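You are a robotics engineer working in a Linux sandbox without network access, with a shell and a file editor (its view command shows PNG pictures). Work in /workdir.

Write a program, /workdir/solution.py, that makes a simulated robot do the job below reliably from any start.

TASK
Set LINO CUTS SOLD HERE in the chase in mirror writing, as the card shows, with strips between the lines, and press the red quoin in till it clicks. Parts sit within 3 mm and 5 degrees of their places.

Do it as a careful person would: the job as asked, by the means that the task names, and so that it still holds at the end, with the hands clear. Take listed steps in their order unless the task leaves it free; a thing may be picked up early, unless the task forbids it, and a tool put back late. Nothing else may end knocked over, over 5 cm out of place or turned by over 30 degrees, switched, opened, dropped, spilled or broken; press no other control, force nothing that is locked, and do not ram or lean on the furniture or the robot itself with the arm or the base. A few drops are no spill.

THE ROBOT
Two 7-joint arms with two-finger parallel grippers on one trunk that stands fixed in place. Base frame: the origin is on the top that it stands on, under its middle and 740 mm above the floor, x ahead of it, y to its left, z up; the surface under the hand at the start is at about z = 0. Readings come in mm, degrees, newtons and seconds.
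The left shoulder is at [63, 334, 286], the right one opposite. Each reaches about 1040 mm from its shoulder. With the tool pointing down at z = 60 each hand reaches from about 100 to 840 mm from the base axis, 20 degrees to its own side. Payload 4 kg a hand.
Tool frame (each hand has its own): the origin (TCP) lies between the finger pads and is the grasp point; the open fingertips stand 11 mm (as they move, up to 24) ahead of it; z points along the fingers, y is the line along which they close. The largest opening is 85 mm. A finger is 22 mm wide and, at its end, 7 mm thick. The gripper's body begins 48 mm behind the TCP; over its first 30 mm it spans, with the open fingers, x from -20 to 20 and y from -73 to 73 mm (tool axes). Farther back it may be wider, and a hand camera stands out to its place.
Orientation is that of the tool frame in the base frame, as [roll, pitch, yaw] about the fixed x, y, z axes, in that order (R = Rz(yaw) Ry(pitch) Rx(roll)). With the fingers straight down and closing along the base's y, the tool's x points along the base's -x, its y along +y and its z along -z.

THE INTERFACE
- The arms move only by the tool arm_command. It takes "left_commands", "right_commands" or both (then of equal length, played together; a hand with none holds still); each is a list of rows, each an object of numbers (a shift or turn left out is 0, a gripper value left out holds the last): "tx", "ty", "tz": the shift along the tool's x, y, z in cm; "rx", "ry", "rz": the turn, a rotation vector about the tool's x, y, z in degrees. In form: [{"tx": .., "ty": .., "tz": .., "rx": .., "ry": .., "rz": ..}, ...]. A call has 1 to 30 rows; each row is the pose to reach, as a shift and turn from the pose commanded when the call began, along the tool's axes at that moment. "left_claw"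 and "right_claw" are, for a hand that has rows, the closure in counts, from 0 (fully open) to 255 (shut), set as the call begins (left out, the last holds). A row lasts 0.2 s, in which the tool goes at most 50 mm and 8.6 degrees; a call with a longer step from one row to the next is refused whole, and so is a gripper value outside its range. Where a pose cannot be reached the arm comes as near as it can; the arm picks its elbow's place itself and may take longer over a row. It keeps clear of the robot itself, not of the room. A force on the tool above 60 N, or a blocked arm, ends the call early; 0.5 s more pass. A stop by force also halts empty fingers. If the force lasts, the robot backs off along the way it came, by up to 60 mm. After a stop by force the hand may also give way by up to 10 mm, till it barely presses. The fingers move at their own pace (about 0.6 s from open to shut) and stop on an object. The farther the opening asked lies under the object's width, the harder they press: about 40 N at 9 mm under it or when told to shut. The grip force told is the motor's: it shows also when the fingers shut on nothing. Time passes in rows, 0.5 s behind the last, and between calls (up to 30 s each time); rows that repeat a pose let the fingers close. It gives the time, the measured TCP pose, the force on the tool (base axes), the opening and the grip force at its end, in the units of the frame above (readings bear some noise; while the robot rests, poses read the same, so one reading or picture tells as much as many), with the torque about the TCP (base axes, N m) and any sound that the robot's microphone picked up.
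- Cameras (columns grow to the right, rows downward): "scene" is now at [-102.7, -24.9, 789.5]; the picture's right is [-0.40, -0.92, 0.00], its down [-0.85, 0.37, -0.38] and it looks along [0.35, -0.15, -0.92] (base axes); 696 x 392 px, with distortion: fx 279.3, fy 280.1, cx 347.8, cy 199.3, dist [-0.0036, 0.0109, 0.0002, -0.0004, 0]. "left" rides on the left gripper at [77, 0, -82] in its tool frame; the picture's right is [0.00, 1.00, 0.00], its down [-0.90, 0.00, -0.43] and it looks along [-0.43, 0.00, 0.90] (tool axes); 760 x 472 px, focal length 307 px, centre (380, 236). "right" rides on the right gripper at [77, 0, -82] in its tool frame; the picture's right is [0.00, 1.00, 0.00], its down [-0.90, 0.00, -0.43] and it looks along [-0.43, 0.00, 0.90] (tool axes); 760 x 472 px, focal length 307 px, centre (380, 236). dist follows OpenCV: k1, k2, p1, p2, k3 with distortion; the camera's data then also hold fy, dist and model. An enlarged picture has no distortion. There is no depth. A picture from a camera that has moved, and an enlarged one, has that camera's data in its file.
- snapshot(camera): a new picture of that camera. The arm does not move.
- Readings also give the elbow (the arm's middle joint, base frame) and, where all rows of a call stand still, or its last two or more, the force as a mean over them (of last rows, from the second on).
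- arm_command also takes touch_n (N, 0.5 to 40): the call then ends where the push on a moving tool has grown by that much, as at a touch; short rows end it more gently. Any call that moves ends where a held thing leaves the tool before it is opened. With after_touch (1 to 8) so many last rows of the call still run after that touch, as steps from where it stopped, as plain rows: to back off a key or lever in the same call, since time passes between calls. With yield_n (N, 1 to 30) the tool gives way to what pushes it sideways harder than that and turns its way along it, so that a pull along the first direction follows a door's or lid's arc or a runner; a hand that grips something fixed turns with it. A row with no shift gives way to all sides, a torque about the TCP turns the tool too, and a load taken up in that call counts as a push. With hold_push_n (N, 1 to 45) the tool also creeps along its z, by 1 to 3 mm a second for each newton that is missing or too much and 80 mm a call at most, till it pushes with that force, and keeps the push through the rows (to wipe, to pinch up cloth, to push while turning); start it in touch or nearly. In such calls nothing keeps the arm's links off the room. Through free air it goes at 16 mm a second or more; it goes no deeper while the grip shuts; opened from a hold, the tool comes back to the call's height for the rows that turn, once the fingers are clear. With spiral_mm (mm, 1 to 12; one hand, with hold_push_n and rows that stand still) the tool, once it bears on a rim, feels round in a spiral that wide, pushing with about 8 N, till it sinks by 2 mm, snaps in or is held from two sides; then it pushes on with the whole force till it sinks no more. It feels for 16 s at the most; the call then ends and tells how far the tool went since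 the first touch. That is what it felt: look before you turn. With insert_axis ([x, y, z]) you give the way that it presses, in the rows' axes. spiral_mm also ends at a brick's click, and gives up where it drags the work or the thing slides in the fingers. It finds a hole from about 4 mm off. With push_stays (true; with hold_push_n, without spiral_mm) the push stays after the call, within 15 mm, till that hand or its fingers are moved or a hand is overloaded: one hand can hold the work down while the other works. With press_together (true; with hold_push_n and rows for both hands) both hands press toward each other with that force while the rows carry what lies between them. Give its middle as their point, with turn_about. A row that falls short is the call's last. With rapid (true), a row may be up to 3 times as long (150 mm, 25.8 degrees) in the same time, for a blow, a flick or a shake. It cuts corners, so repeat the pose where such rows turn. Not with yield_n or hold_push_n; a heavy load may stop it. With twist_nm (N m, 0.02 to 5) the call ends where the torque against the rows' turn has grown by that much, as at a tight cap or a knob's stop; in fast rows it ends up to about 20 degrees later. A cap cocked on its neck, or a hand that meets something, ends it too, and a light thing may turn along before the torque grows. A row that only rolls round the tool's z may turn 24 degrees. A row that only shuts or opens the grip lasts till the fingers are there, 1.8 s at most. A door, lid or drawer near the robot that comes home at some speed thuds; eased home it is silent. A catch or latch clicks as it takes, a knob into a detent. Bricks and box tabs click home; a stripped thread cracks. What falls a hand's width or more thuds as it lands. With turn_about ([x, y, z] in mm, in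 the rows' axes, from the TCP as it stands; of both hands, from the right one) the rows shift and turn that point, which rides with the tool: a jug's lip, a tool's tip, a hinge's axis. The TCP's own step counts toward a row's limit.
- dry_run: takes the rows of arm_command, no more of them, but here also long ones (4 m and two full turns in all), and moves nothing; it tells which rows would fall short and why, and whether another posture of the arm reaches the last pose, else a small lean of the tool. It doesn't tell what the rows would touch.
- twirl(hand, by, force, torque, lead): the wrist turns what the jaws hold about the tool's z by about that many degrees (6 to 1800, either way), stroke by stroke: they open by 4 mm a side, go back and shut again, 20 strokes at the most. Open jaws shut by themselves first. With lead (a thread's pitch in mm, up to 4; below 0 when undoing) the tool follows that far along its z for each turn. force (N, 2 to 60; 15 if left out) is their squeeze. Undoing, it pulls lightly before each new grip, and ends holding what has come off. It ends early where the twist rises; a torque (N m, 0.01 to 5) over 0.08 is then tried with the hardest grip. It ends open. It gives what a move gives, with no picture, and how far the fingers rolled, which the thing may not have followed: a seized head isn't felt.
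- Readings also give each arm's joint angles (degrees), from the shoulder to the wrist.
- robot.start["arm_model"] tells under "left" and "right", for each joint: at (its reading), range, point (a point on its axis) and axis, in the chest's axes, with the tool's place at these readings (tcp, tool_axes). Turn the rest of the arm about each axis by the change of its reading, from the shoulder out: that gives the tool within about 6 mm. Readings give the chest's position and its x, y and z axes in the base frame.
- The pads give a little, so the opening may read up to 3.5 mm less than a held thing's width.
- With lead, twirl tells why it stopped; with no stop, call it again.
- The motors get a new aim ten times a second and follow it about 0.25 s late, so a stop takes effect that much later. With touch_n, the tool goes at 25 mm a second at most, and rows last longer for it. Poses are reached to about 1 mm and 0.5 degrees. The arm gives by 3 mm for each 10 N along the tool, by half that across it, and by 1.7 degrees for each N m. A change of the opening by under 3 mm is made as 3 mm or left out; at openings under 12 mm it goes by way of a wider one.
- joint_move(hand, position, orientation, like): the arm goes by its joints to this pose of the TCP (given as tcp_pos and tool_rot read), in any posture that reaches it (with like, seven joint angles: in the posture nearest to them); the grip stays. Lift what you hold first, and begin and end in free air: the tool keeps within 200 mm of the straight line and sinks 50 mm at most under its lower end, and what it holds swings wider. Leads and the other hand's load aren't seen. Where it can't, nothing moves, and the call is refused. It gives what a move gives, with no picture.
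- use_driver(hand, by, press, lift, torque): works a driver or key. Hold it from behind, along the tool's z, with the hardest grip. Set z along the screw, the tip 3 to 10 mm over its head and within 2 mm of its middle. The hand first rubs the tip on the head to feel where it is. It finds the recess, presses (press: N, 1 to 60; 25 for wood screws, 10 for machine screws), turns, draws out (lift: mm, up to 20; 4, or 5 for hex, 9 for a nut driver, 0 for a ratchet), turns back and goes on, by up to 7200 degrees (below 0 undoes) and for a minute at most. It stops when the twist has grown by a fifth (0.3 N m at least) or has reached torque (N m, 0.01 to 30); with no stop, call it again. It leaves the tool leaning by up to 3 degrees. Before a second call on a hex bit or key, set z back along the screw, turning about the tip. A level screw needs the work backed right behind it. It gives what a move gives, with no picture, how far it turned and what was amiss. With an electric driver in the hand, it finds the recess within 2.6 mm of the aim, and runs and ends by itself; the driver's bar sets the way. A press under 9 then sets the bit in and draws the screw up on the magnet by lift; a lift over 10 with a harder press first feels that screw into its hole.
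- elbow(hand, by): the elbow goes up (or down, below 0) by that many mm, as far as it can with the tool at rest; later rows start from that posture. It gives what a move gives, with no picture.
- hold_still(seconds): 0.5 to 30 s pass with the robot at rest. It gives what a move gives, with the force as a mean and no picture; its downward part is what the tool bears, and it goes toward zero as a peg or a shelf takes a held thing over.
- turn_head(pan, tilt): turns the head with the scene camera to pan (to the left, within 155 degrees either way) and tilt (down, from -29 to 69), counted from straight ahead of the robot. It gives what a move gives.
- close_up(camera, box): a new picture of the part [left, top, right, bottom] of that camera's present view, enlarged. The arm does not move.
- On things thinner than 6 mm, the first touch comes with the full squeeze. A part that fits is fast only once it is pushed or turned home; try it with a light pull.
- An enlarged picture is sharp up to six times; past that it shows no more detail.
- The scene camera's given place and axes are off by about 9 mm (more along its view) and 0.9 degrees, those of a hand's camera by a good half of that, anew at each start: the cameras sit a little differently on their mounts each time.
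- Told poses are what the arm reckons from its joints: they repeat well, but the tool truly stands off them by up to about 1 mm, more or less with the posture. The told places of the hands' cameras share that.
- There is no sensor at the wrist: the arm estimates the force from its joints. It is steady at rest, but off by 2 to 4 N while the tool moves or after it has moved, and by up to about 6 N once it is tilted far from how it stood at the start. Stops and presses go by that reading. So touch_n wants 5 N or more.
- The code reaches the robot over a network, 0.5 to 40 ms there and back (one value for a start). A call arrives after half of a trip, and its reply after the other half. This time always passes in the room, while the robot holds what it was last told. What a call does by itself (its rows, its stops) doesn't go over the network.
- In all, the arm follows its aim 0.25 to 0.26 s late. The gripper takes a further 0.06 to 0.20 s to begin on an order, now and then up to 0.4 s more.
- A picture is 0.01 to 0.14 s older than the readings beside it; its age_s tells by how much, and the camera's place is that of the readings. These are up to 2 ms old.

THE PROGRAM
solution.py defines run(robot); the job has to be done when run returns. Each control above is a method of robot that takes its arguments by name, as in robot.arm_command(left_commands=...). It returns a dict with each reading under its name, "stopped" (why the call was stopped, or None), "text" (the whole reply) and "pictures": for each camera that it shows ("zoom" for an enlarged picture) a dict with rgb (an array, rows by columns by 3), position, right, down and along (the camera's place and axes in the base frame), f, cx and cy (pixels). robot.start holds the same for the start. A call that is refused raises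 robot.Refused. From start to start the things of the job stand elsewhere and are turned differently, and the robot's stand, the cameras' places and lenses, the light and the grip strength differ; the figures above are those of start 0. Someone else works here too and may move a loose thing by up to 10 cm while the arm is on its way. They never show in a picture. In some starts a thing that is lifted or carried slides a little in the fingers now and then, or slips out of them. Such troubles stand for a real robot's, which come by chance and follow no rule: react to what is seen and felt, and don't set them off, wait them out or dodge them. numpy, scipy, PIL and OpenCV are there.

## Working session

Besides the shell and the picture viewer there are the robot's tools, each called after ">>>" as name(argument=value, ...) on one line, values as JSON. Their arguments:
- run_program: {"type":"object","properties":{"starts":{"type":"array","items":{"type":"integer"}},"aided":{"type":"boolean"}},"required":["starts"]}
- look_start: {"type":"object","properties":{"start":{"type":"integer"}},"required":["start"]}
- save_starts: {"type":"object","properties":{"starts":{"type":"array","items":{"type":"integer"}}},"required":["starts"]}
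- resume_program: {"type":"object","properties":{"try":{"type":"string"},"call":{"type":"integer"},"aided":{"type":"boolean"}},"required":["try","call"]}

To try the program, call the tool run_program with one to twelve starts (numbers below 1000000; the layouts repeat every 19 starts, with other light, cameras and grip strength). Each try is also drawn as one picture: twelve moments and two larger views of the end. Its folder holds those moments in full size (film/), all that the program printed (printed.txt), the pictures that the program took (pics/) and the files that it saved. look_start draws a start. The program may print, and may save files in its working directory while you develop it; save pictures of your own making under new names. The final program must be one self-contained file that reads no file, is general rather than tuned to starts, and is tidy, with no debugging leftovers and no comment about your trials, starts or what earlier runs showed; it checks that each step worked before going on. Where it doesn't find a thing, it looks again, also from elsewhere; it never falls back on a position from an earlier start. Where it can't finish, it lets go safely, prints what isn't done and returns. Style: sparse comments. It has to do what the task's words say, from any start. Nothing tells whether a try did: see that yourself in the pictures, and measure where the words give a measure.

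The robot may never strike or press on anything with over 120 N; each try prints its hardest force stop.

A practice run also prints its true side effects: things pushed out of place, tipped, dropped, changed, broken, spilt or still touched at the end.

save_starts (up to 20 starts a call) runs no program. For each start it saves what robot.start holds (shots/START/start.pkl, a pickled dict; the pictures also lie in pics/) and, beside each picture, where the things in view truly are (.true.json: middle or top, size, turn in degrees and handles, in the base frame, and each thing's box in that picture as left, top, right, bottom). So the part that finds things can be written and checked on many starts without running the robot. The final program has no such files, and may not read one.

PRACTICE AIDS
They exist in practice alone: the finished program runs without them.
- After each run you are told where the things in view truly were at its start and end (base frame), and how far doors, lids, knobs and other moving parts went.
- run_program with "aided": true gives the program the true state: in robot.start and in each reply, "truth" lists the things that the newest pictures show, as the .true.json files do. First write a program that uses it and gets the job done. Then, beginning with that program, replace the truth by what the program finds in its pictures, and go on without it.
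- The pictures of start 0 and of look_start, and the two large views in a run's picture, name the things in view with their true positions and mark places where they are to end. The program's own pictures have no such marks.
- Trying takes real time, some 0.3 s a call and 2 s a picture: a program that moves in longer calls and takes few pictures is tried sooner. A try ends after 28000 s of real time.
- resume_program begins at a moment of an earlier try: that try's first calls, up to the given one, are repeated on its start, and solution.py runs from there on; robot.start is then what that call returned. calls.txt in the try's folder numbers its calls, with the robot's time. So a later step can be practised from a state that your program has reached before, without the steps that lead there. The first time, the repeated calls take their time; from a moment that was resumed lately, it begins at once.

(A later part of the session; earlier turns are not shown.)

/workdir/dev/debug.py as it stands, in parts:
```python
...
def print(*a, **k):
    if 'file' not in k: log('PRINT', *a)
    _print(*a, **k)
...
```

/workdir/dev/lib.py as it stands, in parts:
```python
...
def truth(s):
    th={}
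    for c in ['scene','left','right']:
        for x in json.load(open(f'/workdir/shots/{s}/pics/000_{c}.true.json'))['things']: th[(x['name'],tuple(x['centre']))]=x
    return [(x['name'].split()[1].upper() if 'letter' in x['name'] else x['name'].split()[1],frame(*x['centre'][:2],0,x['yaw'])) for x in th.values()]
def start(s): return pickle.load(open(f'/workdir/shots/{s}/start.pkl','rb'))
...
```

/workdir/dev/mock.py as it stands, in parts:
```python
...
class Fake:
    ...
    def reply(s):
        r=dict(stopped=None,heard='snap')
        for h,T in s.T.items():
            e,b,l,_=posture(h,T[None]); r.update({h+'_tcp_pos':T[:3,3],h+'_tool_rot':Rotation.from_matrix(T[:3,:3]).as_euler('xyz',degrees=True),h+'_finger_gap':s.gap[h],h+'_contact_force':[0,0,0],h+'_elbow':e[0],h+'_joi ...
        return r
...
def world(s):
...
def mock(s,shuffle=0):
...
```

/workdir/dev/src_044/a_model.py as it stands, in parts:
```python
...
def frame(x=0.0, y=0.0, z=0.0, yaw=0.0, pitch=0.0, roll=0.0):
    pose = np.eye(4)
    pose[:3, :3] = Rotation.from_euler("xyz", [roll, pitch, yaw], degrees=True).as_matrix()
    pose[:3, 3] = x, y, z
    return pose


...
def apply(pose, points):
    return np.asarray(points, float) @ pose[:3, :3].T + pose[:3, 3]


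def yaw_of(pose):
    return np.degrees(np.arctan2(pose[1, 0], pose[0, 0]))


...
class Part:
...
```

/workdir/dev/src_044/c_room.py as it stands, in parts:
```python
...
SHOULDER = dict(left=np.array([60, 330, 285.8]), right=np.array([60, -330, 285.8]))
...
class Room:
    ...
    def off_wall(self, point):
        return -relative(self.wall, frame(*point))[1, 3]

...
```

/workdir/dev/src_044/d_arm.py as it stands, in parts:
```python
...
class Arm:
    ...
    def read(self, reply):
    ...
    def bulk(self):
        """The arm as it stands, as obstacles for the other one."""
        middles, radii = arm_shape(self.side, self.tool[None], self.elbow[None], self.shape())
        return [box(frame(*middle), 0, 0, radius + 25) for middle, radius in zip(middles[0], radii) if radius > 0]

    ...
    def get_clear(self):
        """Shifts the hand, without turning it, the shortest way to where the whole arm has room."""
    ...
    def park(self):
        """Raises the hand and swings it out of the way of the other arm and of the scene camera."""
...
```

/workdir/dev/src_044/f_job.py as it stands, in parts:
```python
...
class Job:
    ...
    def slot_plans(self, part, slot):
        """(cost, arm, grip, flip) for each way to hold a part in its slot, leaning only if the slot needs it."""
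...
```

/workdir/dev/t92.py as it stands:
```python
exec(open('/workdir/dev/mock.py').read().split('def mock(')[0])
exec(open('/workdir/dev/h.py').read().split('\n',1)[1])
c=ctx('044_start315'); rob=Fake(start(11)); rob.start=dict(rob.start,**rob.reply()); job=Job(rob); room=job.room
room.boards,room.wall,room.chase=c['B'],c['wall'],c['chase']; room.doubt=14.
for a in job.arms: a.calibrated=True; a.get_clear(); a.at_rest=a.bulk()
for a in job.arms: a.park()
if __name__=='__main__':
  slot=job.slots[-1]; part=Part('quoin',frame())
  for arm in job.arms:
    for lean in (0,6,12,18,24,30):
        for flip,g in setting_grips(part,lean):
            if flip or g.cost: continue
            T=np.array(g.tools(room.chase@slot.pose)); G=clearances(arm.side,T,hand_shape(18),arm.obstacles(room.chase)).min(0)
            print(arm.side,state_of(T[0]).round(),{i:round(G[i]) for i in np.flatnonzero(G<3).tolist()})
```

```bash
cd /workdir; cat dev/src/d_arm.py; python3 dev/t92.py
```

```text
# ---------------------------------------------------------------- arms

class Camera:
    def __init__(self, robot, name, room, arm=None):
        self.robot, self.name, self.room, self.arm = robot, name, room, arm
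        self.fix, self.gains, self.wide, self.mount = np.zeros(6), np.ones(3, np.float32), None, None

    def view(self, reply, name):
        self.room.listen(reply)
        picture = reply["pictures"][name]
        if not self.arm:
            return View(picture, self.fix, self.gains, self.room)
        view = View(dict(picture, position=apply(self.arm.tool, CAMERA)), self.fix, self.gains, self.room)
        view.hide_fingers(self.arm.tool, self.arm.gap)
        return view

    def carrier(self):
        return self.arm.tool if self.arm else frame()

    def look(self):
        reply = self.robot.snapshot(camera=self.name)
        gains = white_balance(reply["pictures"][self.name]["rgb"])
        self.gains = self.gains if gains is None else gains
        self.wide = self.view(reply, self.name)
        self.mount = relative(self.carrier(), self.wide.told)
        return self.wide

    def enlarge(self, point, zoom):
        """A close-up of what lies around a point."""
        size = np.array(self.wide.rgb.shape[1::-1])
        half = size / np.clip(zoom, 1, 6) / 2
        middle = np.clip(self.wide.project(point, self.carrier() @ self.mount @ twist(self.fix)), half, size - half)
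        bounds = [int(round(value)) for value in np.r_[middle - half, middle + half]]
        return self.view(self.robot.close_up(camera=self.name, box=bounds), "zoom")


class Arm:
    def __init__(self, robot, side, room):
        self.robot, self.side, self.room = robot, side, room
        self.camera = Camera(robot, side, room, self)
        self.other = self.held = self.seen = None
        self.parked, self.calibrated, self.width, self.asked, self.trail = False, False, 0.0, 0.0, []
        self.read(robot.start)
        self.aim, self.at_rest = self.tool, self.bulk()

    def read(self, reply):
        def reading(name):
            return np.array(reply[f"{self.side}_{name}"], float)

        self.room.listen(reply)
        self.tool = frame(*reading("tcp_pos"), *reading("tool_rot")[::-1])
        self.gap, self.force, self.elbow = float(reading("finger_gap")), reading("contact_force"), reading("elbow")
        self.joints = reading("joint angles")
        self.flipped = self.joints[5] < 0
        self.last_joint = wrap(self.joints[6] + 180 * self.flipped) * (1 if self.side == "left" else -1)

    def rows(self, poses):
        steps = np.array([untwist(relative(self.aim, pose)) for pose in poses]) / [10, 10, 10, 1, 1, 1]
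        return [dict(zip(("tx", "ty", "tz", "rx", "ry", "rz"), step)) for step in steps.tolist()]

    def check_hold(self):
        """Fingers that have closed further are empty, or have caught the part again so that it hangs lower."""
        empty = self.gap < self.asked + 3
        if self.held and (empty or self.gap < self.width - 4):
            kind, self.aim, self.width = self.held.kind, self.tool, self.gap
            self.held = None if empty else Part(kind, frame(z=12) @ self.held.pose)
            raise Trouble(f"the {kind} slipped {'out of' if empty else 'in'} the fingers")

    def follow(self, poses, opening=None, **options):
        """Moves through the poses, a row each; why it was stopped, if it was."""
        if opening is not None:
            counts = np.interp(opening, (0, 11.2, 22, 32, 52, 85.2), (255, 220, 190, 160, 100, 0))
            options[f"{self.side}_claw"], self.asked = int(round(counts)), opening
        self.parked = False
        for batch in np.array_split(np.array(poses), (len(poses) + 20) // 21):
            reply = self.robot.arm_command(**{f"{self.side}_commands": self.rows(batch)}, **options)
            self.read(reply)
            self.check_hold()
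            lag = untwist(relative(batch[-1], self.tool))
            pushing, short = "hold_push_n" in options, np.linalg.norm(lag[:3]) > 6 or np.linalg.norm(lag[3:]) > 3
            if reply["stopped"] or pushing or short:
                self.aim = self.tool
                return reply["stopped"] or not pushing and "fell short"
            # The commanded pose is never told, so it is tracked and drawn toward the readings in free air.
            self.aim = batch[-1] @ twist(lag * (0 if "touch_n" in options else 0.25))
        return None

    def line(self, goals, step, start=None):
        """Poses along straight lines through the goals."""
        poses, state = [], state_of(self.aim if start is None else start)
        for goal in goals:
            end = state_of(goal)
            end[3] = state[3] + wrap(end[3] - state[3])
            poses, state = poses + list(between(state, end, step, min(7.5, step))), end
        return poses

    def grip(self, opening):
        self.follow([self.aim] * 3, opening)
        self.width = self.gap

    def tips_at(self, point):
        """The pose, turned as now, that has the lowest corner of the shut fingertips at the point's height."""
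        shift = point - apply(self.aim, (0, 0, fingertip(0))) + (0, 0, 11 * abs(self.aim[2, 0]))
        return frame(*shift) @ self.aim

    def let_go(self, wider):
        self.held = None
        self.grip(self.gap + wider)

    def lowest(self):
        """The height of the lowest corner of the fingers and what they hold."""
        shape = self.shape()
        return apply(self.aim, shape[shape[:, 3] == 0, :3])[:, 2].min()

    def rise(self, height=55.0):
        if self.lowest() < height - 1:
            self.follow(self.line([frame(z=height - self.lowest()) @ self.aim], 12))

    def lay_down(self):
        """Lowers what the hand holds straight down until it touches, and lets go."""
        if self.held:
            self.follow(self.line([frame(z=-self.lowest()) @ self.aim], 4), touch_n=6)
            self.let_go(12)

    def see_held(self):
        """Measures how the part sits in the fingers: once it is gripped, and then how far it has slid down."""
        held, edges = self.held, part_edges(self.held.kind)
        view = self.camera.enlarge(apply(self.tool @ held.pose, (0, 0, 8)), 3.5 if held.kind in WIDTH else 1.6)
        if self.seen is None:
            pose, share = fit_part(view, held.kind, self.tool @ held.pose, (3, 2, 1, 0.6), GRIPPED)
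        else:
            fits = [view.fit(edges, frame(z=-slide) @ view.pose @ self.seen, (0.7, 0.6), (0.05, 0.2, 1, 0, 0.3, 0.3))
                    for slide in range(8)]
            pose, share = fits[np.argmax([share - 0.01 * slide for slide, (_, share) in enumerate(fits)])]
        if share < 0.45:
            raise Trouble(f"the {held.kind} does not sit well in the fingers")
        self.seen, held.pose = relative(view.pose, pose), relative(self.tool, pose)

    def shape(self, opening=None):
        hand, held = hand_shape(self.gap if opening is None else opening), self.held
        if held:
            points = np.vstack([corners(SIZE[held.kind]) * (share, 1, 1) for share in (1, 0.35)])
            hand = np.vstack([hand, np.c_[apply(held.pose, points), np.zeros(len(points))]])
        return hand

    def bulk(self):
        """The arm as it stands, as obstacles for the other one."""
        middles, radii = arm_shape(self.side, self.tool[None], self.elbow[None], self.shape())
        return [box(frame(*middle), 0, 0, radius + 25) for middle, radius in zip(middles[0], radii) if radius > 0]

    def obstacles(self, beside=None):
        return self.room.boxes(beside) + self.other.at_rest

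    def room_at(self, poses, hand=None, beside=None):
        """For each pose, the least distance from the arm's limits and the least from any obstacle."""
        gaps = clearances(self.side, poses, self.shape() if hand is None else hand, self.obstacles(beside))
        return gaps[:, :LIMITS].min(1), gaps[:, LIMITS:].min(1)

    def detours(self, start, end):
        """Stops to try on a way: round the shoulder, round the chase, back the way the hand came, and at random."""
        hub = SHOULDER[self.side][:2] @ (1, 1j)
        ends = np.array([start[:2], end[:2]]) @ (1, 1j) - hub
        middle = hub + abs(ends).mean() * np.exp(1j * np.angle(ends).mean())
        yield np.r_[middle.real, middle.imag, (start + end)[2:] / 2]
        if self.held:
            around = product((-105, 0, 105), (self.room.filled_to() - 50, -150, 180), [0])
            places = apply(self.room.chase, list(around))[:, :2]
            legs = np.linalg.norm(places[:, None] - [start[:2], end[:2]], axis=2)
            for index in np.argsort(legs.sum(1)):
                yield np.r_[places[index], (start + legs[index, 0] / legs[index].sum() * (end - start))[2:]]
        yield from (start + shift for shift in self.trail)
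        random = np.random.default_rng(0)
        for spread in np.linspace(0.2, 2, 500):
            offset = spread * random.normal(size=6) * [90, 90, 60 * spread, 35, 10, 10]
            offset[2] = abs(offset[2])
            yield start + random.uniform(-0.2, 1.2, 3).clip(0, 1)[[0, 0, 0, 1, 2, 2]] * (end - start) + offset

    def route(self, goal, opening, shunned=()):
        """The states at the corners of a free way to the goal that carries nothing over what is shunned; or None."""
        start, end = state_of(self.aim), state_of(goal)
        _, bearings, lasts, _ = posture(self.side, np.array([self.aim, goal]))
        wound = self.last_joint + wrap(lasts[0] - self.last_joint)
        turn = bearings[1] - bearings[0] - lasts[1] + wound
        end[3] = start[3] + turn + wrap(end[3] - start[3] - turn)
        hand, obstacles = self.shape(max(self.gap, opening or 0)), self.obstacles()

        def gaps(poses):
            aside = [box_distance(apply(inverse, poses[:, :3, 3]), low, high) - margin
                     for inverse, low, high, margin in shunned]
            return np.column_stack([clearances(self.side, poses, hand, obstacles), *aside])

        allowed = np.minimum(gaps(np.array([self.aim, goal])).min(0), 0) - 1
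        if abs(wound) > 180:
            # The last joint has to unwind through the range that it otherwise keeps out of.
            allowed[LAST_LIMIT] = -np.inf

        def free(poses):
            return (gaps(poses) >= allowed).all()

        def extend(ways, stop):
            nearest = sorted(ways[1:], key=lambda way: np.linalg.norm(way[-1] - stop))[:2]
            return next((way + [stop] for way in ways[:1] + nearest if free(between(way[-1], stop, 22))), None)

        def tightened(way):
            """Draws the stops of a high way down and in, so that what is carried cannot fall far."""
            for _, index, axes in product(range(4), range(1, len(way) - 1), (1, np.eye(6)[2])):
                before, stop, after = way[index - 1:index + 2]
                if stop[2] > max(start[2], end[2]) + 15:
                    nearer = (stop + share * axes * ((before + after) / 2 - stop) for share in (0.7, 0.4, 0.15))
                    way[index] = next((new for new in nearer if free(between(before, new, 22))
                                       and free(between(new, after, 22))), stop)
            return way

        if free(between(start, end, 22)):
            return [start, end]
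        trees = [[start]], [[end]]
        for stop in self.detours(start, end):
            if free(poses_of(stop[None])):
                ways = [extend(tree, stop) for tree in trees]
                if all(ways):
                    way = ways[0] + ways[1][-2::-1]
                    return tightened(way) if self.held else way
                for tree, way in zip(trees, ways):
                    tree += [way] if way else []
        return None

    def travel(self, goal, opening=None):
        stops = self.held and self.route(goal, opening, self.room.shunned()) or self.route(goal, opening)
        if stops is None:
            raise Blocked(f"the {self.side} hand finds no free way")
        self.trail = [stop - stops[-1] for stop in stops[-2::-1]]
        poses = np.vstack([between(a, b, 35) for a, b in zip(stops, stops[1:])] + [[goal]])
        # The elbow wanders as the hand moves, so it is put back up: more often near the wall or with a leaning hand.
        rows = int(np.interp(self.room.off_wall(SHOULDER[self.side]), (150, 350, 550), (3, 6, 20)))
        rows = min(rows, 5) if poses[:, 2, 2].max() > -0.9 else rows
        for batch in np.array_split(poses, (len(poses) + rows - 1) // rows):
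            self.raise_elbow(30 + 2 * rows)
            stopped = self.follow(batch, opening)
            if stopped:
                raise Blocked(f"the {self.side} hand was stopped on its way: {stopped}")
        self.raise_elbow(30 + 2 * rows)

    def raise_elbow(self, leeway):
        if np.linalg.norm(posture(self.side, self.tool[None])[0][0] - self.elbow) > leeway:
            self.read(self.robot.elbow(hand=self.side, by=300))
        swing, lift, spin, bend, roll, pitch, last = self.joints
        # An upright upper arm may have spun about itself, or the wrist flipped over; either would run into a stop.
        spun = abs(spin) > 80 and abs(lift) < 30
        if spun and self.tool[2, 3] > 130 or self.flipped and self.tool[2, 3] > 300:
            angles = Rotation.from_matrix(self.aim[:3, :3]).as_euler("xyz", degrees=True)
            roll, last = wrap(np.add((roll, last), 180 * self.flipped))
            like = [swing - spin, lift * np.cos(np.radians(spin)), 0, bend, roll, abs(pitch), last]
            with suppress(self.robot.Refused):
                self.read(self.robot.joint_move(hand=self.side, position=self.aim[:3, 3].tolist(),
                                                orientation=angles.tolist(), like=[float(angle) for angle in like]))

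    def get_clear(self):
        """Shifts the hand, without turning it, the shortest way to where the whole arm has room."""
        shifts = np.array(sorted(product(range(-180, 181, 30), repeat=3), key=np.linalg.norm))
        ways = state_of(self.aim) + np.c_[shifts, 0 * shifts][:, None] * np.linspace(0, 1, 5)[:, None]
        gaps = clearances(self.side, poses_of(ways.reshape(-1, 6)), self.shape(), self.obstacles())
        lack = np.minimum(gaps.reshape(len(shifts), 5, -1), 0)
        steady = (np.diff(lack, axis=1) > -0.5).all((1, 2))
        best = np.where(steady, lack[:, -1].sum(1), -np.inf).argmax()
        stopped = best and self.follow(between(ways[best, 0], ways[best, -1], 20))
        if stopped:
            raise Blocked(f"the {self.side} arm is hemmed in")

    def travel_to_best(self, goals, costs, opening=None):
        """Goes to the cheapest of the goals that it can get to; whether there was one."""
        reach, room = self.room_at(goals, self.shape(opening))
        costs = np.asarray(costs) + 30 * ramp(-reach, -40, 0) + 30 * ramp(-room, -20, 0)
        for index in [index for index in np.argsort(costs) if min(reach[index], room[index]) > 0][:5]:
            try:
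                self.travel(goals[index], opening)
                return True
            except Blocked:
                self.rise()
        return False

    def face(self, point, distance, yaw=None, slope=8):
        """Brings the hand's camera to look down at a point, about `slope` off the vertical."""
        goals, costs = [], []
        yaw = state_of(self.aim)[3] if yaw is None else yaw
        for turn, pitch, more in product(range(-180, 180, 15), (15, 0, -15, -30, 30), (0, 60, 140)):
            pose = frame(yaw=yaw + turn, pitch=pitch) @ DOWN
            pose[:3, 3] = point - apply(pose, CAMERA + GAZE * (distance + more))
            if pose[2, 3] > 80:
                goals.append(pose)
                costs.append(0.6 * abs(turn) + abs(18 - pitch - slope) + more / 3)
        return self.travel_to_best(goals, costs, 85)

    def park(self):
        """Raises the hand and swings it out of the way of the other arm and of the scene camera."""
        if self.parked:
            return
        self.rise()
        outward = 1 if self.side == "left" else -1
        goals, costs = [], []
        perches = ((400, 380, 0), (290, 400, 0), (290, 470, 0), (750, 470, -40), (880, 470, -60))
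        for bearing, turn, (radius, height, pitch) in product(range(75, -40, -5), (0, -90, 90, 180), perches):
            swing = frame(*SHOULDER[self.side][:2], height, outward * bearing)
            goals.append(swing @ frame(x=radius, pitch=pitch) @ frame(yaw=180 + turn) @ DOWN)
            spin = abs(wrap(state_of(goals[-1])[3] - state_of(self.aim)[3]))
            costs.append(-3 * bearing + (height + abs(radius - 400) / 2 + spin) / 10)
        if not self.travel_to_best(goals, costs):
            raise Blocked(f"the {self.side} arm cannot get out of the way")
        self.parked, self.at_rest = True, self.bulk()
left [ 129. -110.   54.  -90.    0.    0.] {6: -18, 8: -18}
left [ 129. -110.   54.   90.    0.    0.] {8: -18}
left [ 129. -107.   54.  -90.   -6.   -0.] {6: -12, 8: -15}
left [ 129. -113.   54.  -90.    6.    0.] {6: -23, 8: -21}
left [ 129. -107.   54.   90.   -6.   -0.] {8: -15}
left [ 129. -113.   54.   90.    6.    0.] {8: -21}
left [ 129. -115.   53.  -90.   12.    0.] {6: -26, 8: -24}
left [ 129. -105.   53.  -90.  -12.   -0.] {6: 1, 8: -10}
left [ 129. -115.   53.   90.   12.    0.] {8: -24}
left [ 129. -105.   53.   90.  -12.   -0.] {8: -10}
left [ 129. -118.   53.  -90.   18.    0.] {6: -28, 8: -26}
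left [ 129. -102.   53.  -90.  -18.   -0.] {3: -14, 8: -5}
left [ 129. -118.   53.   90.   18.    0.] {8: -26}
left [ 129. -102.   53.   90.  -18.   -0.] {3: -14, 8: -5}
left [ 129. -120.   52.  -90.   24.    0.] {6: -29, 8: -26, 10: -14}
left [ 129. -100.   52.  -90.  -24.   -0.] {3: -15, 5: -116, 8: -2}
left [ 129. -120.   52.   90.   24.    0.] {8: -26, 10: -14}
left [ 129. -100.   52.   90.  -24.   -0.] {3: -15, 5: -116, 8: 1}
left [129. -98.  50. -90. -30.  -0.] {5: -155, 8: -2}
left [ 129. -122.   50.  -90.   30.    0.] {6: -29, 8: -31, 10: -36}
left [129. -98.  50.  90. -30.  -0.] {5: -155, 6: -31}
left [ 129. -122.   50.   90.   30.    0.] {8: -31, 10: -36}
right [ 129. -110.   54.  -90.    0.    0.] {0: -8, 8: -2}
right [ 129. -110.   54.   90.    0.    0.] {0: -8}
right [ 129. -107.   54.  -90.   -6.   -0.] {8: -2}
right [ 129. -113.   54.  -90.    6.    0.] {0: -40, 2: -3, 3: -23, 8: -2}
right [ 129. -107.   54.   90.   -6.   -0.] {6: -12}
right [ 129. -113.   54.   90.    6.    0.] {0: -40, 2: -3, 3: -23}
right [ 129. -115.   53.  -90.   12.    0.] {0: -71, 2: -35, 3: -13, 5: -142, 6: -39, 8: -1}
right [ 129. -105.   53.  -90.  -12.   -0.] {8: -2}
right [ 129. -115.   53.   90.   12.    0.] {0: -71, 2: -35, 3: -13, 5: -142}
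right [ 129. -105.   53.   90.  -12.   -0.] {6: -20}
right [ 129. -118.   53.  -90.   18.    0.] {0: -102, 2: -65, 3: 2, 5: -155, 6: -40}
right [ 129. -102.   53.  -90.  -18.   -0.] {8: -3}
right [ 129. -118.   53.   90.   18.    0.] {0: -102, 2: -65, 3: 2, 5: -155}
right [ 129. -102.   53.   90.  -18.   -0.] {6: -25, 8: -3}
right [ 129. -120.   52.  -90.   24.    0.] {0: -132, 2: -92, 5: -155, 6: -40, 10: -14}
right [ 129. -100.   52.  -90.  -24.   -0.] {8: -8}
right [ 129. -120.   52.   90.   24.    0.] {0: -132, 2: -92, 5: -155, 10: -14}
right [ 129. -100.   52.   90.  -24.   -0.] {6: -28, 8: -8}
right [129. -98.  50. -90. -30.  -0.] {8: -12}
right [ 129. -122.   50.  -90.   30.    0.] {0: -158, 2: -113, 5: -140, 10: -36}
right [129. -98.  50.  90. -30.  -0.] {6: -30, 8: -12}
right [ 129. -122.   50.   90.   30.    0.] {0: -158, 2: -113, 5: -140, 10: -36}
```

```bash
cd /workdir; cat dev/mock.py; cat dev/h.py; cat dev/ed.py; cat dev/build.py; cat dev/mockall.sh
```

```text
# kinematic mock: checks that planning gets through every layout
exec(open('/workdir/dev/lib.py').read())
import os
class Fake:
    def __init__(s,st):
        s.start=st; s.Refused=KeyError; s.T={h:frame(*st[h+'_tcp_pos'],*st[h+'_tool_rot'][::-1]) for h in('left','right')}; s.gap=dict(left=85.,right=85.); s.rows=0; s.calls=0; s.hold=None; s.len=s.high=s.top=0; s.carry=lambda h:False
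    def reply(s):
        r=dict(stopped=None,heard='snap')
        for h,T in s.T.items():
            e,b,l,_=posture(h,T[None]); r.update({h+'_tcp_pos':T[:3,3],h+'_tool_rot':Rotation.from_matrix(T[:3,:3]).as_euler('xyz',degrees=True),h+'_finger_gap':s.gap[h],h+'_contact_force':[0,0,0],h+'_elbow':e[0],h+'_joint angles':[0]*6+[l[0]*(1 if h=='left' else -1)]})
        return r
    def arm_command(s,**k):
        h='left' if 'left_commands' in k else 'right'; rows=k[h+'_commands']; s.rows+=len(rows); s.calls+=1
        prev=np.eye(4)
        for r in rows:
            P=twist(np.array([r[x] for x in('tx','ty','tz','rx','ry','rz')])*[10,10,10,1,1,1]); d=untwist(relative(prev,P)); prev=P
            if np.linalg.norm(d[:3])>50 or np.linalg.norm(d[3:])>8.6: print('   TOO LONG',d)
        if s.carry(h):
            pts=[s.T[h][:3,3]]+[(s.T[h]@twist(np.array([r[x] for x in('tx','ty','tz','rx','ry','rz')])*[10,10,10,1,1,1]))[:3,3] for r in rows]; pts=np.array(pts)
            s.len+=np.linalg.norm(np.diff(pts,axis=0),axis=1).sum(); s.high+=(pts[1:,2]>150).sum(); s.top=max(s.top,pts[:,2].max())
        s.T[h]=s.T[h]@P
        if h+'_claw' in k: s.gap[h]=max(np.interp(-k[h+'_claw'],-np.array((255,220,190,160,100,0)),(0,11.2,22,32,52,85.2)),s.hold or 0)
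        return s.reply()
    def elbow(s,**k): return s.reply()
    def turn_head(s,**k): return s.reply()
def parts_of(s):
    d=start(s); P=[Part(k,p) for k,p in truth(s) if k in SIZE]; Q=[]
    for p in P:
        if all(apart(p.pose,q.pose)>10 for q in Q): Q.append(p)
    for h in('left','right'):
        p=d['pictures'][h]; g=white_balance(p['rgb'])
        if g is None: continue
        v=View(p,np.zeros(6),g); v.hide_fingers(frame(*d[h+'_tcp_pos'],*d[h+'_tool_rot'][::-1]),85)
        for n,q in spots(v,(np.array([-200,-850]),np.array([1100,850])),frame(5000)):
            x=identify(v,kinds_of(n),q)
            if x and all(apart(x.pose,q.pose)>20 for q in Q): Q.append(x)
    return Q
def world(s):
    f=f'/workdir/dev/world{s}.pkl'
    if not os.path.exists(f):
        d=start(s); p=d['pictures']['scene']; B={}; v=View(p,np.zeros(6),white_balance(p['rgb']),room_of(B))
        for n in BOARDS:
            b,sc=find_board(v,n)
            if sc>.45: B[n]=b
        pickle.dump((B,find_wall(v,B),table_outline(v),[(p.kind,p.pose) for p in parts_of(s)]),open(f,'wb'))
    return pickle.load(open(f,'rb'))
QUOIN=pickle.load(open('/workdir/dev/quoins.pkl','rb')) if os.path.exists('/workdir/dev/quoins.pkl') else {}
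class Blind:
    def unscreened(s,p): return np.ones(1,bool)
def hook(job,slot): pass
def mock(s,shuffle=0):
    B,W,O,parts=world(s); rob=Fake(start(s)); rob.start=dict(rob.start,**rob.reply()); job=Job(rob); room=job.room; rob.carry=lambda h: getattr(job,h).held is not None; room.boards,room.wall,room.outline=B,W,O
    room.chase=[x for k,x in truth(s) if k=='chase'][0]; room.chase=room.chase@frame(yaw=90)@frame(y=-16.3) if False else room.chase@frame(y=-16.3)
    rng=np.random.default_rng(shuffle)
    if shuffle: parts=[(k,p@frame(yaw=rng.uniform(0,360)*(k in WIDTH))) for k,p in parts]
    if s in QUOIN: parts=[p for p in parts if p[0]!='quoin']+[('quoin',frame(*QUOIN[s],0,rng.uniform(0,360)) if s!=17 else frame(770,178,0,3))]
    if shuffle%2 or s in QUOIN and s!=17: parts=[(k,p@stance(k,roll=90) if k=='quoin' else p) for k,p in parts]
    if shuffle>=10: parts=[(k,p@stances(k)[rng.integers(len(stances(k)))] if k!='quoin' and rng.random()<.3 else p) for k,p in parts]
    log=[]; t=time.time()
    for a in job.arms: b=a.tool; a.get_clear(); a.at_rest=a.bulk(); log.append(f'{(a.tool[:3,3]-b[:3,3]).round()}')
    for a in job.arms: a.park(); log.append(f'park{state_of(a.tool)[:4].round()}')
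    if 'card' not in B: B['card']=frame(*{2:(842,190),9:(847,191),12:(806,182),17:(838,195)}[s])
    for a in job.arms:
        if room.off_wall(SHOULDER[a.side])>250:
            job.use(a); off=room.chase[:3,3]-SHOULDER[a.side]; out=np.degrees(np.arctan2(off[1],off[0]))
            n=sum(a.face(room.chase[:3,3],dd,out+tt) for tt,dd in ((50, 260), (120, 190), (180, 310), (240, 190), (310, 240))); a.calibrated=n>=3; log.append(f'cal{n}')
    job.clear_hands(); room.doubt=14.; room.loose=[Part(k,p) for k,p in parts]
    job.missing=lambda: []; job.refresh=lambda v: list(room.loose); job.misplaced=lambda a,s:[]; job.see_chase=lambda v,s: room.chase; job.look_around=lambda c:None; job.find_chase_again=lambda:None
    for a in job.arms: a.camera.look=lambda:Blind(); a.see_held=lambda:None
    def tm(view):
        x,y=np.meshgrid(np.arange(-200,201)*5.+400,np.arange(-240,241)*5.); pts=np.dstack([x,y,0*x]); bare=np.zeros(x.shape,np.uint8)
        px=lambda p: np.round((np.asarray(p)[:,:2]-(-600,-1200))/5).astype(np.int32)
        cv2.fillConvexPoly(bare,px(O),1)
        rect=lambda P,a,b,c,d: cv2.fillConvexPoly(bare,px(apply(P,[(a,c,0),(b,c,0),(b,d,0),(a,d,0)])),0)
        rect(room.chase,-68,68,-112,142); rect(frame(),-400,90,-60,60)
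        for h in SHOULDER.values(): rect(frame(*h[:2]),-150,120,-70,70)
        for n,b in B.items(): rect(b,-BOARDS[n][0]/2,BOARDS[n][0]/2,0,400)
        for p in room.loose: rect(p.pose,-SIZE[p.kind][0]/2,SIZE[p.kind][0]/2,-15,15)
        return bare,pts
    globals()['table_map']=tm; job.scene.look=lambda:None
    pick=job.pick
    def pk(a,g):
        rob.hold=g.width; pick(a,g); rob.hold=None; lean=np.linalg.norm(state_of(a.tool)[4:]); log.append(a.side[0].lower()+g.part.kind[0]+(f'/{lean:.0f}' if lean>1 else ''))
    job.pick=pk
    globals()['print']=lambda *a: log.append('<'+' '.join(map(str,a))+'>')
    job.take_stock=job.empty_hand; job.survey=lambda p: (setattr(p,"sure",True),log.append("survey"))
    for slot in job.slots:
        if not any(p.kind==slot.kind for p in room.loose): room.done.append(slot); log.append('-'); continue
        job.remaining=lambda: [x for x in job.slots[job.slots.index(slot):] if x not in room.done]
        try:
            room.doubt=14.
            for _ in range(12):
                if slot not in room.done:
                    try: job.advance(slot)
                    except Trouble as e: log.append(f'<{e}>'); job.empty_hand()
            if slot not in room.done: raise Lost('loop')
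        except Lost as e: log.append(f'!!!{e} {[p.pose[:2,3].round() for p in room.loose if p.kind==slot.kind]}'); room.done.append(slot); hook(job,slot); room.loose=[p for p in room.loose if p not in [p for p in room.loose if p.kind==slot.kind][:1]]; job.left.held=job.right.held=None
    del globals()['print']
    print(s,' '.join(log),f'| len {rob.len:.0f} high {rob.high} top {rob.top:.0f} rows {rob.rows} calls {rob.calls} cpu {time.time()-t:.0f}',flush=True)
if __name__=='__main__':
    for a in sys.argv[1:]:
        s,_,sh=a.partition(':')
        try: mock(int(s),int(sh or 0))
        except Trouble as e: globals().pop('print',0); print(s,'TROUBLE',e)
exec(open('/workdir/dev/lib.py').read())
import re
def ctx(run):
    L=open(f'/workdir/runs/{run}/log.txt').read().splitlines(); M=picmap(run); fix={}; side=None
    for l in L:
        if m:=re.search(r'calibrate_hand (left|right)',l): side=m[1]
        if m:=re.search(r'calibrate_hand -> \[(.*?)\] \[(.*?)\]',l): fix[side]=np.array(m[1].split(),float); c=np.array(m[2].split(),float); chase=frame(*c)
        if m:=re.search(r'get_bearings -> scene \[(.*?)\] boards (.*) wall \[(.*?)\]',l): fix['scene']=np.array(m[1].split(),float); B={k:frame(*v) for k,v in eval(m[2],dict(array=np.array)).items()}; wall=frame(*np.array(m[3].split(),float))
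    moves=[]; RM=room_of(B); RM.chase=chase; RM.wall=wall
    for l in L:
        if m:=re.match(r"\[(\d+) \d+s\]     ([lr]) \d+ (?:\{.*?\})? \[(.*?)\] \[(.*?)\] F .* gap ([\d.]+)",l):
            moves.append((int(m[1]),dict(l='left',r='right')[m[2]],frame(*eval(m[3]),*eval(m[4])[::-1]),float(m[5])))
    def view(call):
        f=M[call]; p=loadpic(f); cam=f.split('_')[-1][:-4]; wide=max(k for k in M if k<=call and 'zoom' not in M[k]); 
        P=pickle.load(open(f'/workdir/runs/{run}/poses.pkl','rb')); cam=P[call][1]['camera']
        wide=max(k for k in M if k<=call and M[k].endswith(cam+'.png')); g=white_balance(loadpic(M[wide])['rgb'])
        if cam=='scene': return View(p,fix[cam],g,RM),None
        _,_,tool,gap=[m for m in moves if m[0]<call and m[1]==cam][-1]
        v=View(dict(p,position=apply(tool,CAMERA)),fix.get(cam,np.zeros(6)),np.ones(3,np.float32) if g is None else g,RM); v.hide_fingers(tool,gap); return v,tool
    return dict(room=RM,view=view,L=L,M=M,chase=chase,B=B,wall=wall,fix=fix,moves=moves)
def sub(f,a,b):
    s=open(f).read(); assert s.count(a)==1,(f,a,s.count(a)); open(f,'w').write(s.replace(a,b))
def between(f,a,b,new):
    s=open(f).read(); i=s.index(a); j=s.index(b,i) if b else len(s); open(f,'w').write(s[:i]+new+s[j:])
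M='dev/src/a_model.py'; V='dev/src/b_vision.py'; R='dev/src/c_room.py'; A='dev/src/d_arm.py'; P='dev/src/e_plan.py'; J='dev/src/f_job.py'; D='dev/debug.py'
import glob,sys
s=''.join(open(f).read() for f in sorted(glob.glob('/workdir/dev/src/*.py')))
for extra in sys.argv[1:]: s+='\n\n'+open('/workdir/dev/'+extra+'.py').read()
compile(s,'solution.py','exec'); open('/workdir/solution.py','w').write(s); print(len(s.splitlines()),'lines')
export OMP_NUM_THREADS=1 OPENBLAS_NUM_THREADS=1
cd /workdir; a=""; b=""; i=0
for x in "$@"; do if [ $((i%2)) = 0 ]; then a="$a $x"; else b="$b $x"; fi; i=$((i+1)); done
python3 dev/mock.py $a > /tmp/a.txt 2>&1 &
python3 dev/mock.py $b > /tmp/b.txt 2>&1; wait
cat /tmp/a.txt /tmp/b.txt | sed -e 's/park\[ *135. *-\?610. *400. *-\?15.\]//g' -e 's/\[-\?0. -\?0. -\?0.\]//g' | cut -c1-600 | sort -n
```

```bash
cd /workdir; sed -n 1,140p dev/src/a_model.py; ls runs/044_start315 | head; ls runs/044_start315/film | head -20
```

```text
"""Sets LINO CUTS SOLD HERE in the chase, strips between the lines, and presses the quoin in.

Lengths are in mm and angles in degrees; poses are 4x4 matrices. A part's frame lies in the
middle of its underside, with y toward the top of its letter. The chase's y points to its handle.
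"""
import re
from collections import Counter
from contextlib import suppress
from functools import lru_cache
from itertools import groupby, product

import cv2
import numpy as np
from scipy.ndimage import gaussian_filter1d, maximum_filter
from scipy.optimize import least_squares
from scipy.spatial.transform import Rotation

LINES = ("LINO", "CUTS", "SOLD", "HERE")
WIDTH = dict(C=25, D=26, E=23, H=28, I=16, L=24, N=32, O=28, R=26, S=22, T=25, U=28)
BODY, FACE, STROKE = 20.0, 23.0, 4.4
SIZE = {letter: (width, 30, BODY) for letter, width in WIDTH.items()}
SIZE.update(strip=(100, 16, 12), quoin=(100, 22, 12))
KNOB, CHAMFER = (44, 12, 30), 2.0
SYMMETRIC = ("H", "I", "N", "O", "S", "strip", "quoin")
OUTER, INNER, RIM, BED = (64.4, 109.6), (50.7, 96.0), 18.0, 6.0
MARK, HANDLE = -74.2, (38.0, 142.0)
BOARDS, LEAN, PROP = dict(card=(200, 328), sheet=(416, 298)), 30.0, 86.0
SHELF_DEPTH, SHELF_HEIGHT = 150.0, 750.0
DOWN = np.diag([-1.0, 1.0, -1.0, 1.0])


class Trouble(Exception):
    """A step did not work, but may when it is tried again."""


class Blocked(Trouble):
    """An arm does not get to where it is sent."""


class Lost(Exception):
    """The job cannot go on."""


# ---------------------------------------------------------------- geometry

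def frame(x=0.0, y=0.0, z=0.0, yaw=0.0, pitch=0.0, roll=0.0):
    pose = np.eye(4)
    pose[:3, :3] = Rotation.from_euler("xyz", [roll, pitch, yaw], degrees=True).as_matrix()
    pose[:3, 3] = x, y, z
    return pose


def twist(vector):
    pose = frame(*vector[:3])
    pose[:3, :3] = Rotation.from_rotvec(vector[3:], degrees=True).as_matrix()
    return pose


def untwist(pose):
    return np.r_[pose[:3, 3], Rotation.from_matrix(pose[:3, :3]).as_rotvec(degrees=True)]


def relative(base, pose):
    return np.linalg.inv(base) @ pose


def apply(pose, points):
    return np.asarray(points, float) @ pose[:3, :3].T + pose[:3, 3]


def yaw_of(pose):
    return np.degrees(np.arctan2(pose[1, 0], pose[0, 0]))


def apart(a, b):
    return np.linalg.norm(a[:2, 3] - b[:2, 3])


def wrap(angle):
    return (angle + 180) % 360 - 180


def unit(vectors):
    return vectors / np.maximum(np.linalg.norm(vectors, axis=-1, keepdims=True), 1e-9)


def ramp(value, low, high):
    return np.clip((value - low) / (high - low), 0, 1)


def box(pose, low, high, margin):
    return np.linalg.inv(pose), low, high, margin


def box_distance(points, low, high):
    outside = np.maximum(np.asarray(low) - points, points - np.asarray(high))
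    return np.linalg.norm(np.maximum(outside, 0), axis=-1) + np.minimum(outside.max(-1), 0)


def corners(size):
    return np.array(list(product((-0.5, 0.5), (-0.5, 0.5), (0, 1)))) * size


def slant(pose):
    """How far the pose's z axis is from upright."""
    return np.degrees(np.arccos(np.clip(pose[2, 2], -1, 1)))


def fingertip(gap):
    """How far the fingertips stand ahead of the TCP at this opening."""
    return np.sqrt(57.15 ** 2 - (gap / 2 - 4.9) ** 2) - 32.4


# ---------------------------------------------------------------- shapes of the parts

def arc(x, y, rx, ry, start, end):
    angles = np.radians(np.linspace(start, end, 13))
    return list(zip(x + rx * np.cos(angles), y + ry * np.sin(angles)))


def strokes(letter):
    """Middle lines of a letter as it is seen on its block, that is mirrored."""
    a, h, top = WIDTH[letter] / 2 - 4.7, 10.3, 12.5
    side = a + STROKE / 2
    stem, left = [(a, -top), (a, top)], [(-a, -top), (-a, top)]
    hook = [(-6.75, 6.7)] + arc(0, 5.15, a, 5.15, 135, -90)
    bow = [(-8.4, 5.6)] + arc(0, 2.5, a, a, 130, 0)
    return {
        "C": [bow + [(x, -y) for x, y in bow[::-1]]],
        "D": [stem, [(a, h)] + arc(0, 2, a, a, 90, 180) + arc(0, -2, a, a, 180, 270) + [(a, -h)]],
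        "E": [stem, [(a, h), (-side, h)], [(a, 0), (-6.3, 0)], [(a, -h), (-side, -h)]],
        "H": [stem, left, [(-a, 0), (a, 0)]],
        "I": [[(0, -top), (0, top)]],
        "L": [stem, [(a, -h), (-side, -h)]],
        "N": [stem, left, [(-a, -10.5), (a, 10.5)]],
        "O": [arc(0, 1, a, a, 0, 180) + arc(0, -1, a, a, 180, 360) + [(a, 1)]],
        "R": [stem, [(a, h)] + arc(-2.3, 4.7, 5.6, 5.6, 90, 270) + [(a, -0.9)], [(0, -0.9), (-8.8, -11.3)]],
        "S": [hook + [(-x, -y) for x, y in hook[-2::-1]]],
        "T": [[(-side, h), (side, h)], [(0, h), (0, -top)]],
        "U": [[(-a, top)] + arc(0, -1, a, a, 180, 360) + [(a, top)]],
calls.txt
film
film.png
log.txt
pics
poses.pkl
printed.txt
solution.py
00_0s.png
01_39s.png
02_77s.png
03_130s.png
04_194s.png
05_263s.png
06_414s.png
07_528s.png
08_630s.png
09_743s.png
10_869s.png
11_973s.png
```

```bash
cd /workdir; cat > dev/t93.py <<'E'
exec(open('/workdir/dev/mock.py').read().split('def mock(')[0])
def setup(s):
    B,W,O,parts=world(s); rob=Fake(start(s)); rob.start=dict(rob.start,**rob.reply()); job=Job(rob); room=job.room; room.boards,room.wall,room.outline=B,W,O
    room.chase=[x for k,x in truth(s) if k=='chase'][0]@frame(y=-16.3)
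    for a in job.arms: a.get_clear(); a.at_rest=a.bulk()
    for a in job.arms: a.park()
    if 'card' not in B: B['card']=frame(*{2:(842,190),9:(847,191),12:(806,182),17:(838,195)}[s])
    for a in job.arms: a.calibrated=room.off_wall(SHOULDER[a.side])>250
    return job
if __name__=='__main__':
  for s in map(int,sys.argv[1:]):
    job=setup(s); room=job.room; c0=room.chase.copy(); out=[]
    for r in (60,100):
      for a in range(0,360,45):
        room.chase=frame(*apply(frame(yaw=a),(r,0,0)))@c0; res=''
        for slot in [job.slots[i] for i in (0,3,4,5,8,9,14,15,18,19)]:
            room.doubt=14.
            try: job.slot_plans(Part(slot.kind,frame()),slot); res+='.' if room.doubt==14 else 'd'
            except Lost:
                room.doubt=.5
                try: job.slot_plans(Part(slot.kind,frame()),slot); res+='D'
                except Lost: res+='X'
        if res.strip('.'): out.append(f'{r}@{a}:{res}')
    print(s,c0[:2,3].round(),round(yaw_of(c0)),[a.calibrated for a in job.arms],*out,flush=True)
E
export OMP_NUM_THREADS=1 OPENBLAS_NUM_THREADS=1; time (python3 dev/t93.py 0 2 4 6 8 10 12 14 16 18 > /tmp/a.txt 2>&1 & python3 dev/t93.py 1 3 5 7 9 11 13 15 17 > /tmp/b.txt 2>&1; wait); cat /tmp/a.txt /tmp/b.txt | sort -n
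```

```text
0 [231. -76.] -95 [np.True_, np.True_] 60@135:.........X 60@180:......DDDX 60@225:.........X 100@135:......XXXX 100@180:......XXXX 100@225:......XXXX
1 [339.  96.] 91 [np.True_, np.True_] 100@0:......XXXX 100@45:.........D 100@315:.........D
2 [507. -13.] -1 [np.False_, np.True_]
3 [ 313. -248.] -90 [np.True_, np.True_] 60@0:XX........ 60@45:DD........ 60@315:DD........ 100@0:XXXDX..... 100@45:XX........ 100@180:......DDDX 100@225:.......D.X 100@315:XX........
4 [ 265. -201.] -84 [np.True_, np.True_] 60@180:......DX.X 60@225:......DDDX 60@270:.........D 100@135:......D..X 100@180:.....DXXXX 100@225:......XXXX 100@270:.........D
5 [ 310. -311.] -94 [np.True_, np.True_] 60@180:.........D 100@135:.........D 100@180:......XXDX 100@225:......DD.X
6 [310. 123.] -80 [np.True_, np.True_]
7 [237.  95.] -78 [np.True_, np.True_] 60@180:.........X 60@225:.........D 100@135:........XX 100@180:......XXXX 100@225:......DDXX
8 [ 284. -139.] -88 [np.True_, np.True_] 100@0:D......... 100@180:......DDDX 100@225:......DX.X
9 [499.  13.] 10 [np.False_, np.True_] 60@90:D......... 100@45:DD........ 100@90:XX........ 100@135:XD........
10 [309.  85.] -95 [np.True_, np.True_] 60@0:.D........ 100@0:XXD.D..... 100@45:DX........ 100@315:DD........
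11 [ 300. -100.] -90 [np.True_, np.True_] 100@180:.........X
12 [501.   3.] 0 [np.False_, np.True_] 100@45:DD........ 100@90:XX........ 100@135:D.........
13 [ 433. -217.] -42 [np.True_, np.True_]
14 [250. 150.] -90 [np.True_, np.True_] 60@135:........D. 60@180:.........X 60@225:.........D 100@0:DD........ 100@90:.........D 100@135:......X.XX 100@180:......XXXX 100@225:......DDDX
15 [ 324. -153.] -90 [np.True_, np.True_] 100@0:XX........
16 [305. 140.] -97 [np.True_, np.True_] 100@135:.........X 100@180:.........X
17 [500.  -0.] 0 [np.False_, np.True_]
18 [287. -51.] -54 [np.True_, np.True_]
real	0m53.737s
user	1m35.072s
sys	0m4.225s
```

View /workdir/runs/044_start315/film.png

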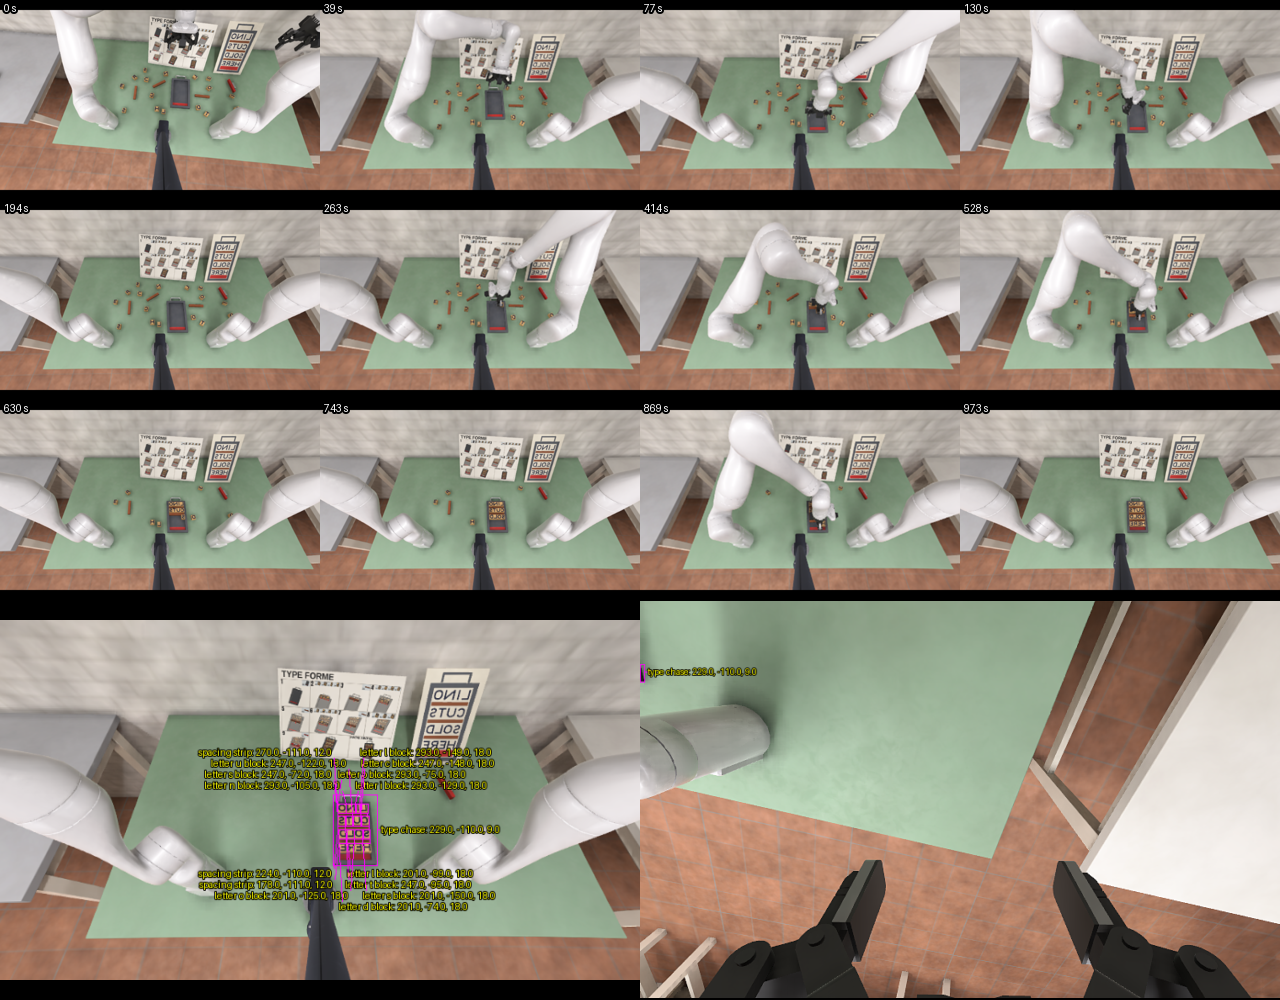

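```bash
cd /workdir; cat dev/debug.py; grep -n "chase" runs/044_start315/log.txt | head -20
```

```text
import time, pickle, traceback
np.set_printoptions(suppress=True, precision=2, linewidth=200)
_LOG = open('log.txt', 'w'); _N = [0]; _T0 = time.time(); _POSES = {}
def log(*a): print(f'[{_N[0]} {time.time()-_T0:.0f}s]', *a, file=_LOG, flush=True)
class _Robot:
    def __init__(s, r): s.r = r; s.start = r.start; s.Refused = r.Refused; s.truth = r.start.get('truth')
    def __getattr__(s, name):
        def call(**kw):
            _N[0] += 1
            reply = getattr(s.r, name)(**kw)
            if reply.get('truth'): s.truth = reply['truth']
            if name in ('snapshot', 'close_up'): _POSES[_N[0]] = (name, kw, {k: v for k, v in reply.items() if k not in ('pictures', 'text')})
            extra = {k: v for k, v in reply.items() if not k.startswith(('left', 'right', 'chest', 'head', 'stopped in')) and k not in ('text', 'pictures', 'clock', 'truth') and v}
            if name in ('elbow', 'joint_move'): log('   ', name, np.round(reply[kw['hand']+'_joint angles']).astype(int), reply[kw['hand']+'_tcp_pos'], extra or '')
            if name == 'arm_command':
                h = 'left' if 'left_commands' in kw else 'right'
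                log('   ', h[0], len(kw[h+'_commands']), {k: v for k, v in kw.items() if 'commands' not in k} or '', reply[h+'_tcp_pos'], reply[h+'_tool_rot'], 'F', reply[h+'_contact_force'], 'gap', reply[h+'_finger_gap'], 'q', np.round(reply[h+'_joint angles']).astype(int), extra or '')
            return reply
        return call
def _trace(cls, name, show=lambda *a, **k: '', after=lambda r, *a, **k: ''):
    f = getattr(cls, name)
    def g(*a, **k):
        log(name, show(*a, **k))
        r = f(*a, **k)
        t = after(r, *a, **k)
        if t: log(name, '->', t)
        return r
    setattr(cls, name, g)
def _p(pose): return np.r_[pose[:3, 3], yaw_of(pose)].round(1)
def _parts(job): return ' '.join(f'{p.kind}({p.pose[0,3]:.0f},{p.pose[1,3]:.0f},{yaw_of(p.pose):.0f}{'' if p.stands_on_table() else ',z%.0f,s%.0f' % (p.pose[2,3], slant(p.pose))})' for p in job.room.loose)
_trace(Job, 'calibrate_hand', lambda j, a: a.side, lambda r, j, a: f'{a.camera.fix} {_p(j.room.chase)} {r}')
_trace(Job, 'get_bearings', after=lambda r, j: f'scene {j.scene.fix} boards { {k: _p(v) for k, v in j.room.boards.items()} } wall {_p(j.room.wall)}')
_trace(Job, 'look_around', lambda j, c: c.name, lambda r, j, c: f'{len(j.room.loose)} {_parts(j)} unclear {[p[:2].round().tolist() for p in j.unclear]}')
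_trace(Job, 'search', lambda j: j.missing())
_trace(Job, 'find_card')
_trace(Job, 'survey', lambda j, p: f'{p.kind} {p.middle()} slant {slant(p.pose):.0f}', lambda r, j, p: f'{j.room.loose[-1].kind} {j.room.loose[-1].middle()} slant {slant(j.room.loose[-1].pose):.0f} z {j.room.loose[-1].pose[:3,2]}' if j.room.loose else 'none')
_trace(Job, 'fetch', lambda j, p: p[0].kind)
_trace(Job, 'approach', lambda j, a, g: f'{a.side} {g.part.kind} {_p(g.part.pose)} tool {state_of(g.part.pose @ g.pose).round()} open {g.opening}', lambda r, j, a, g: f'{r} {_p(g.part.pose)} slant {slant(g.part.pose):.1f}')
_trace(Job, 'put_down', after=lambda r, j, a, p: f'{_p(j.room.loose[-1].pose)} slant {slant(j.room.loose[-1].pose):.0f}')
_trace(Job, 'take_stock', after=lambda r, j: f'done {len(j.room.done)}')
_trace(Job, 'identify_stray', lambda j, v, n, p: f'{n} {p}', lambda r, *a: r and f'{r.kind} {_p(r.pose)} slant {slant(r.pose):.1f}')
_trace(Job, 'place', lambda j, a, s, *r: s.kind)
_trace(Job, 'empty_hand')
_trace(Job, 'drag', lambda j, p: f'{p.kind} {p.middle()} doubt {j.room.doubt}', lambda r, *a: str(r))
_fit = View.fit; _SH = []; _FITS = []; _sits = sits_at
def sits_at(view, kind, place):
    _FITS.clear(); r = _sits(view, kind, place); p, s = max(_FITS, key=lambda f: f[1], default=(place, 0)); log('  SET', kind, untwist(relative(place, p))[[0, 1, 5]], round(s, 2), '' if r else 'NO'); return r
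def _logged_fit(self, edges, pose, reaches, freedom=LEVEL):
    r = _fit(self, edges, pose, reaches, freedom); _SH.append(float(r[1]))
    who = traceback.extract_stack(limit=2)[0].name
    if who == 'sits_at' or traceback.extract_stack(limit=3)[0].name == 'sits_at': _FITS.append(r)
    if who in ('see_chase',) and reaches[0] <= 2 and r[1] < 0.68: log('  fit', who, reaches, untwist(relative(pose, r[0])), round(r[1], 2))
    return r
View.fit = _logged_fit
_held = Arm.see_held
def _seen(self):
    before = self.held.pose.copy(); first = self.seen is None
    try: _held(self)
    finally: log('  HELD', 'first' if first else 'later', self.held.kind, untwist(relative(before, self.held.pose)), [round(x, 2) for x in _SH[-(1 if first else 8):]])
Arm.see_held = _seen
_print = print
def print(*a, **k):
    if 'file' not in k: log('PRINT', *a)
    _print(*a, **k)
_run = run
def run(robot):
    try: _run(_Robot(robot))
    finally: pickle.dump(_POSES, open('poses.pkl', 'wb'))
    _print(f'calls {_N[0]}, {time.time()-_T0:.0f} s')
37:[47 88s] PRINT Trying again: the chase was moved while it was measured.
```

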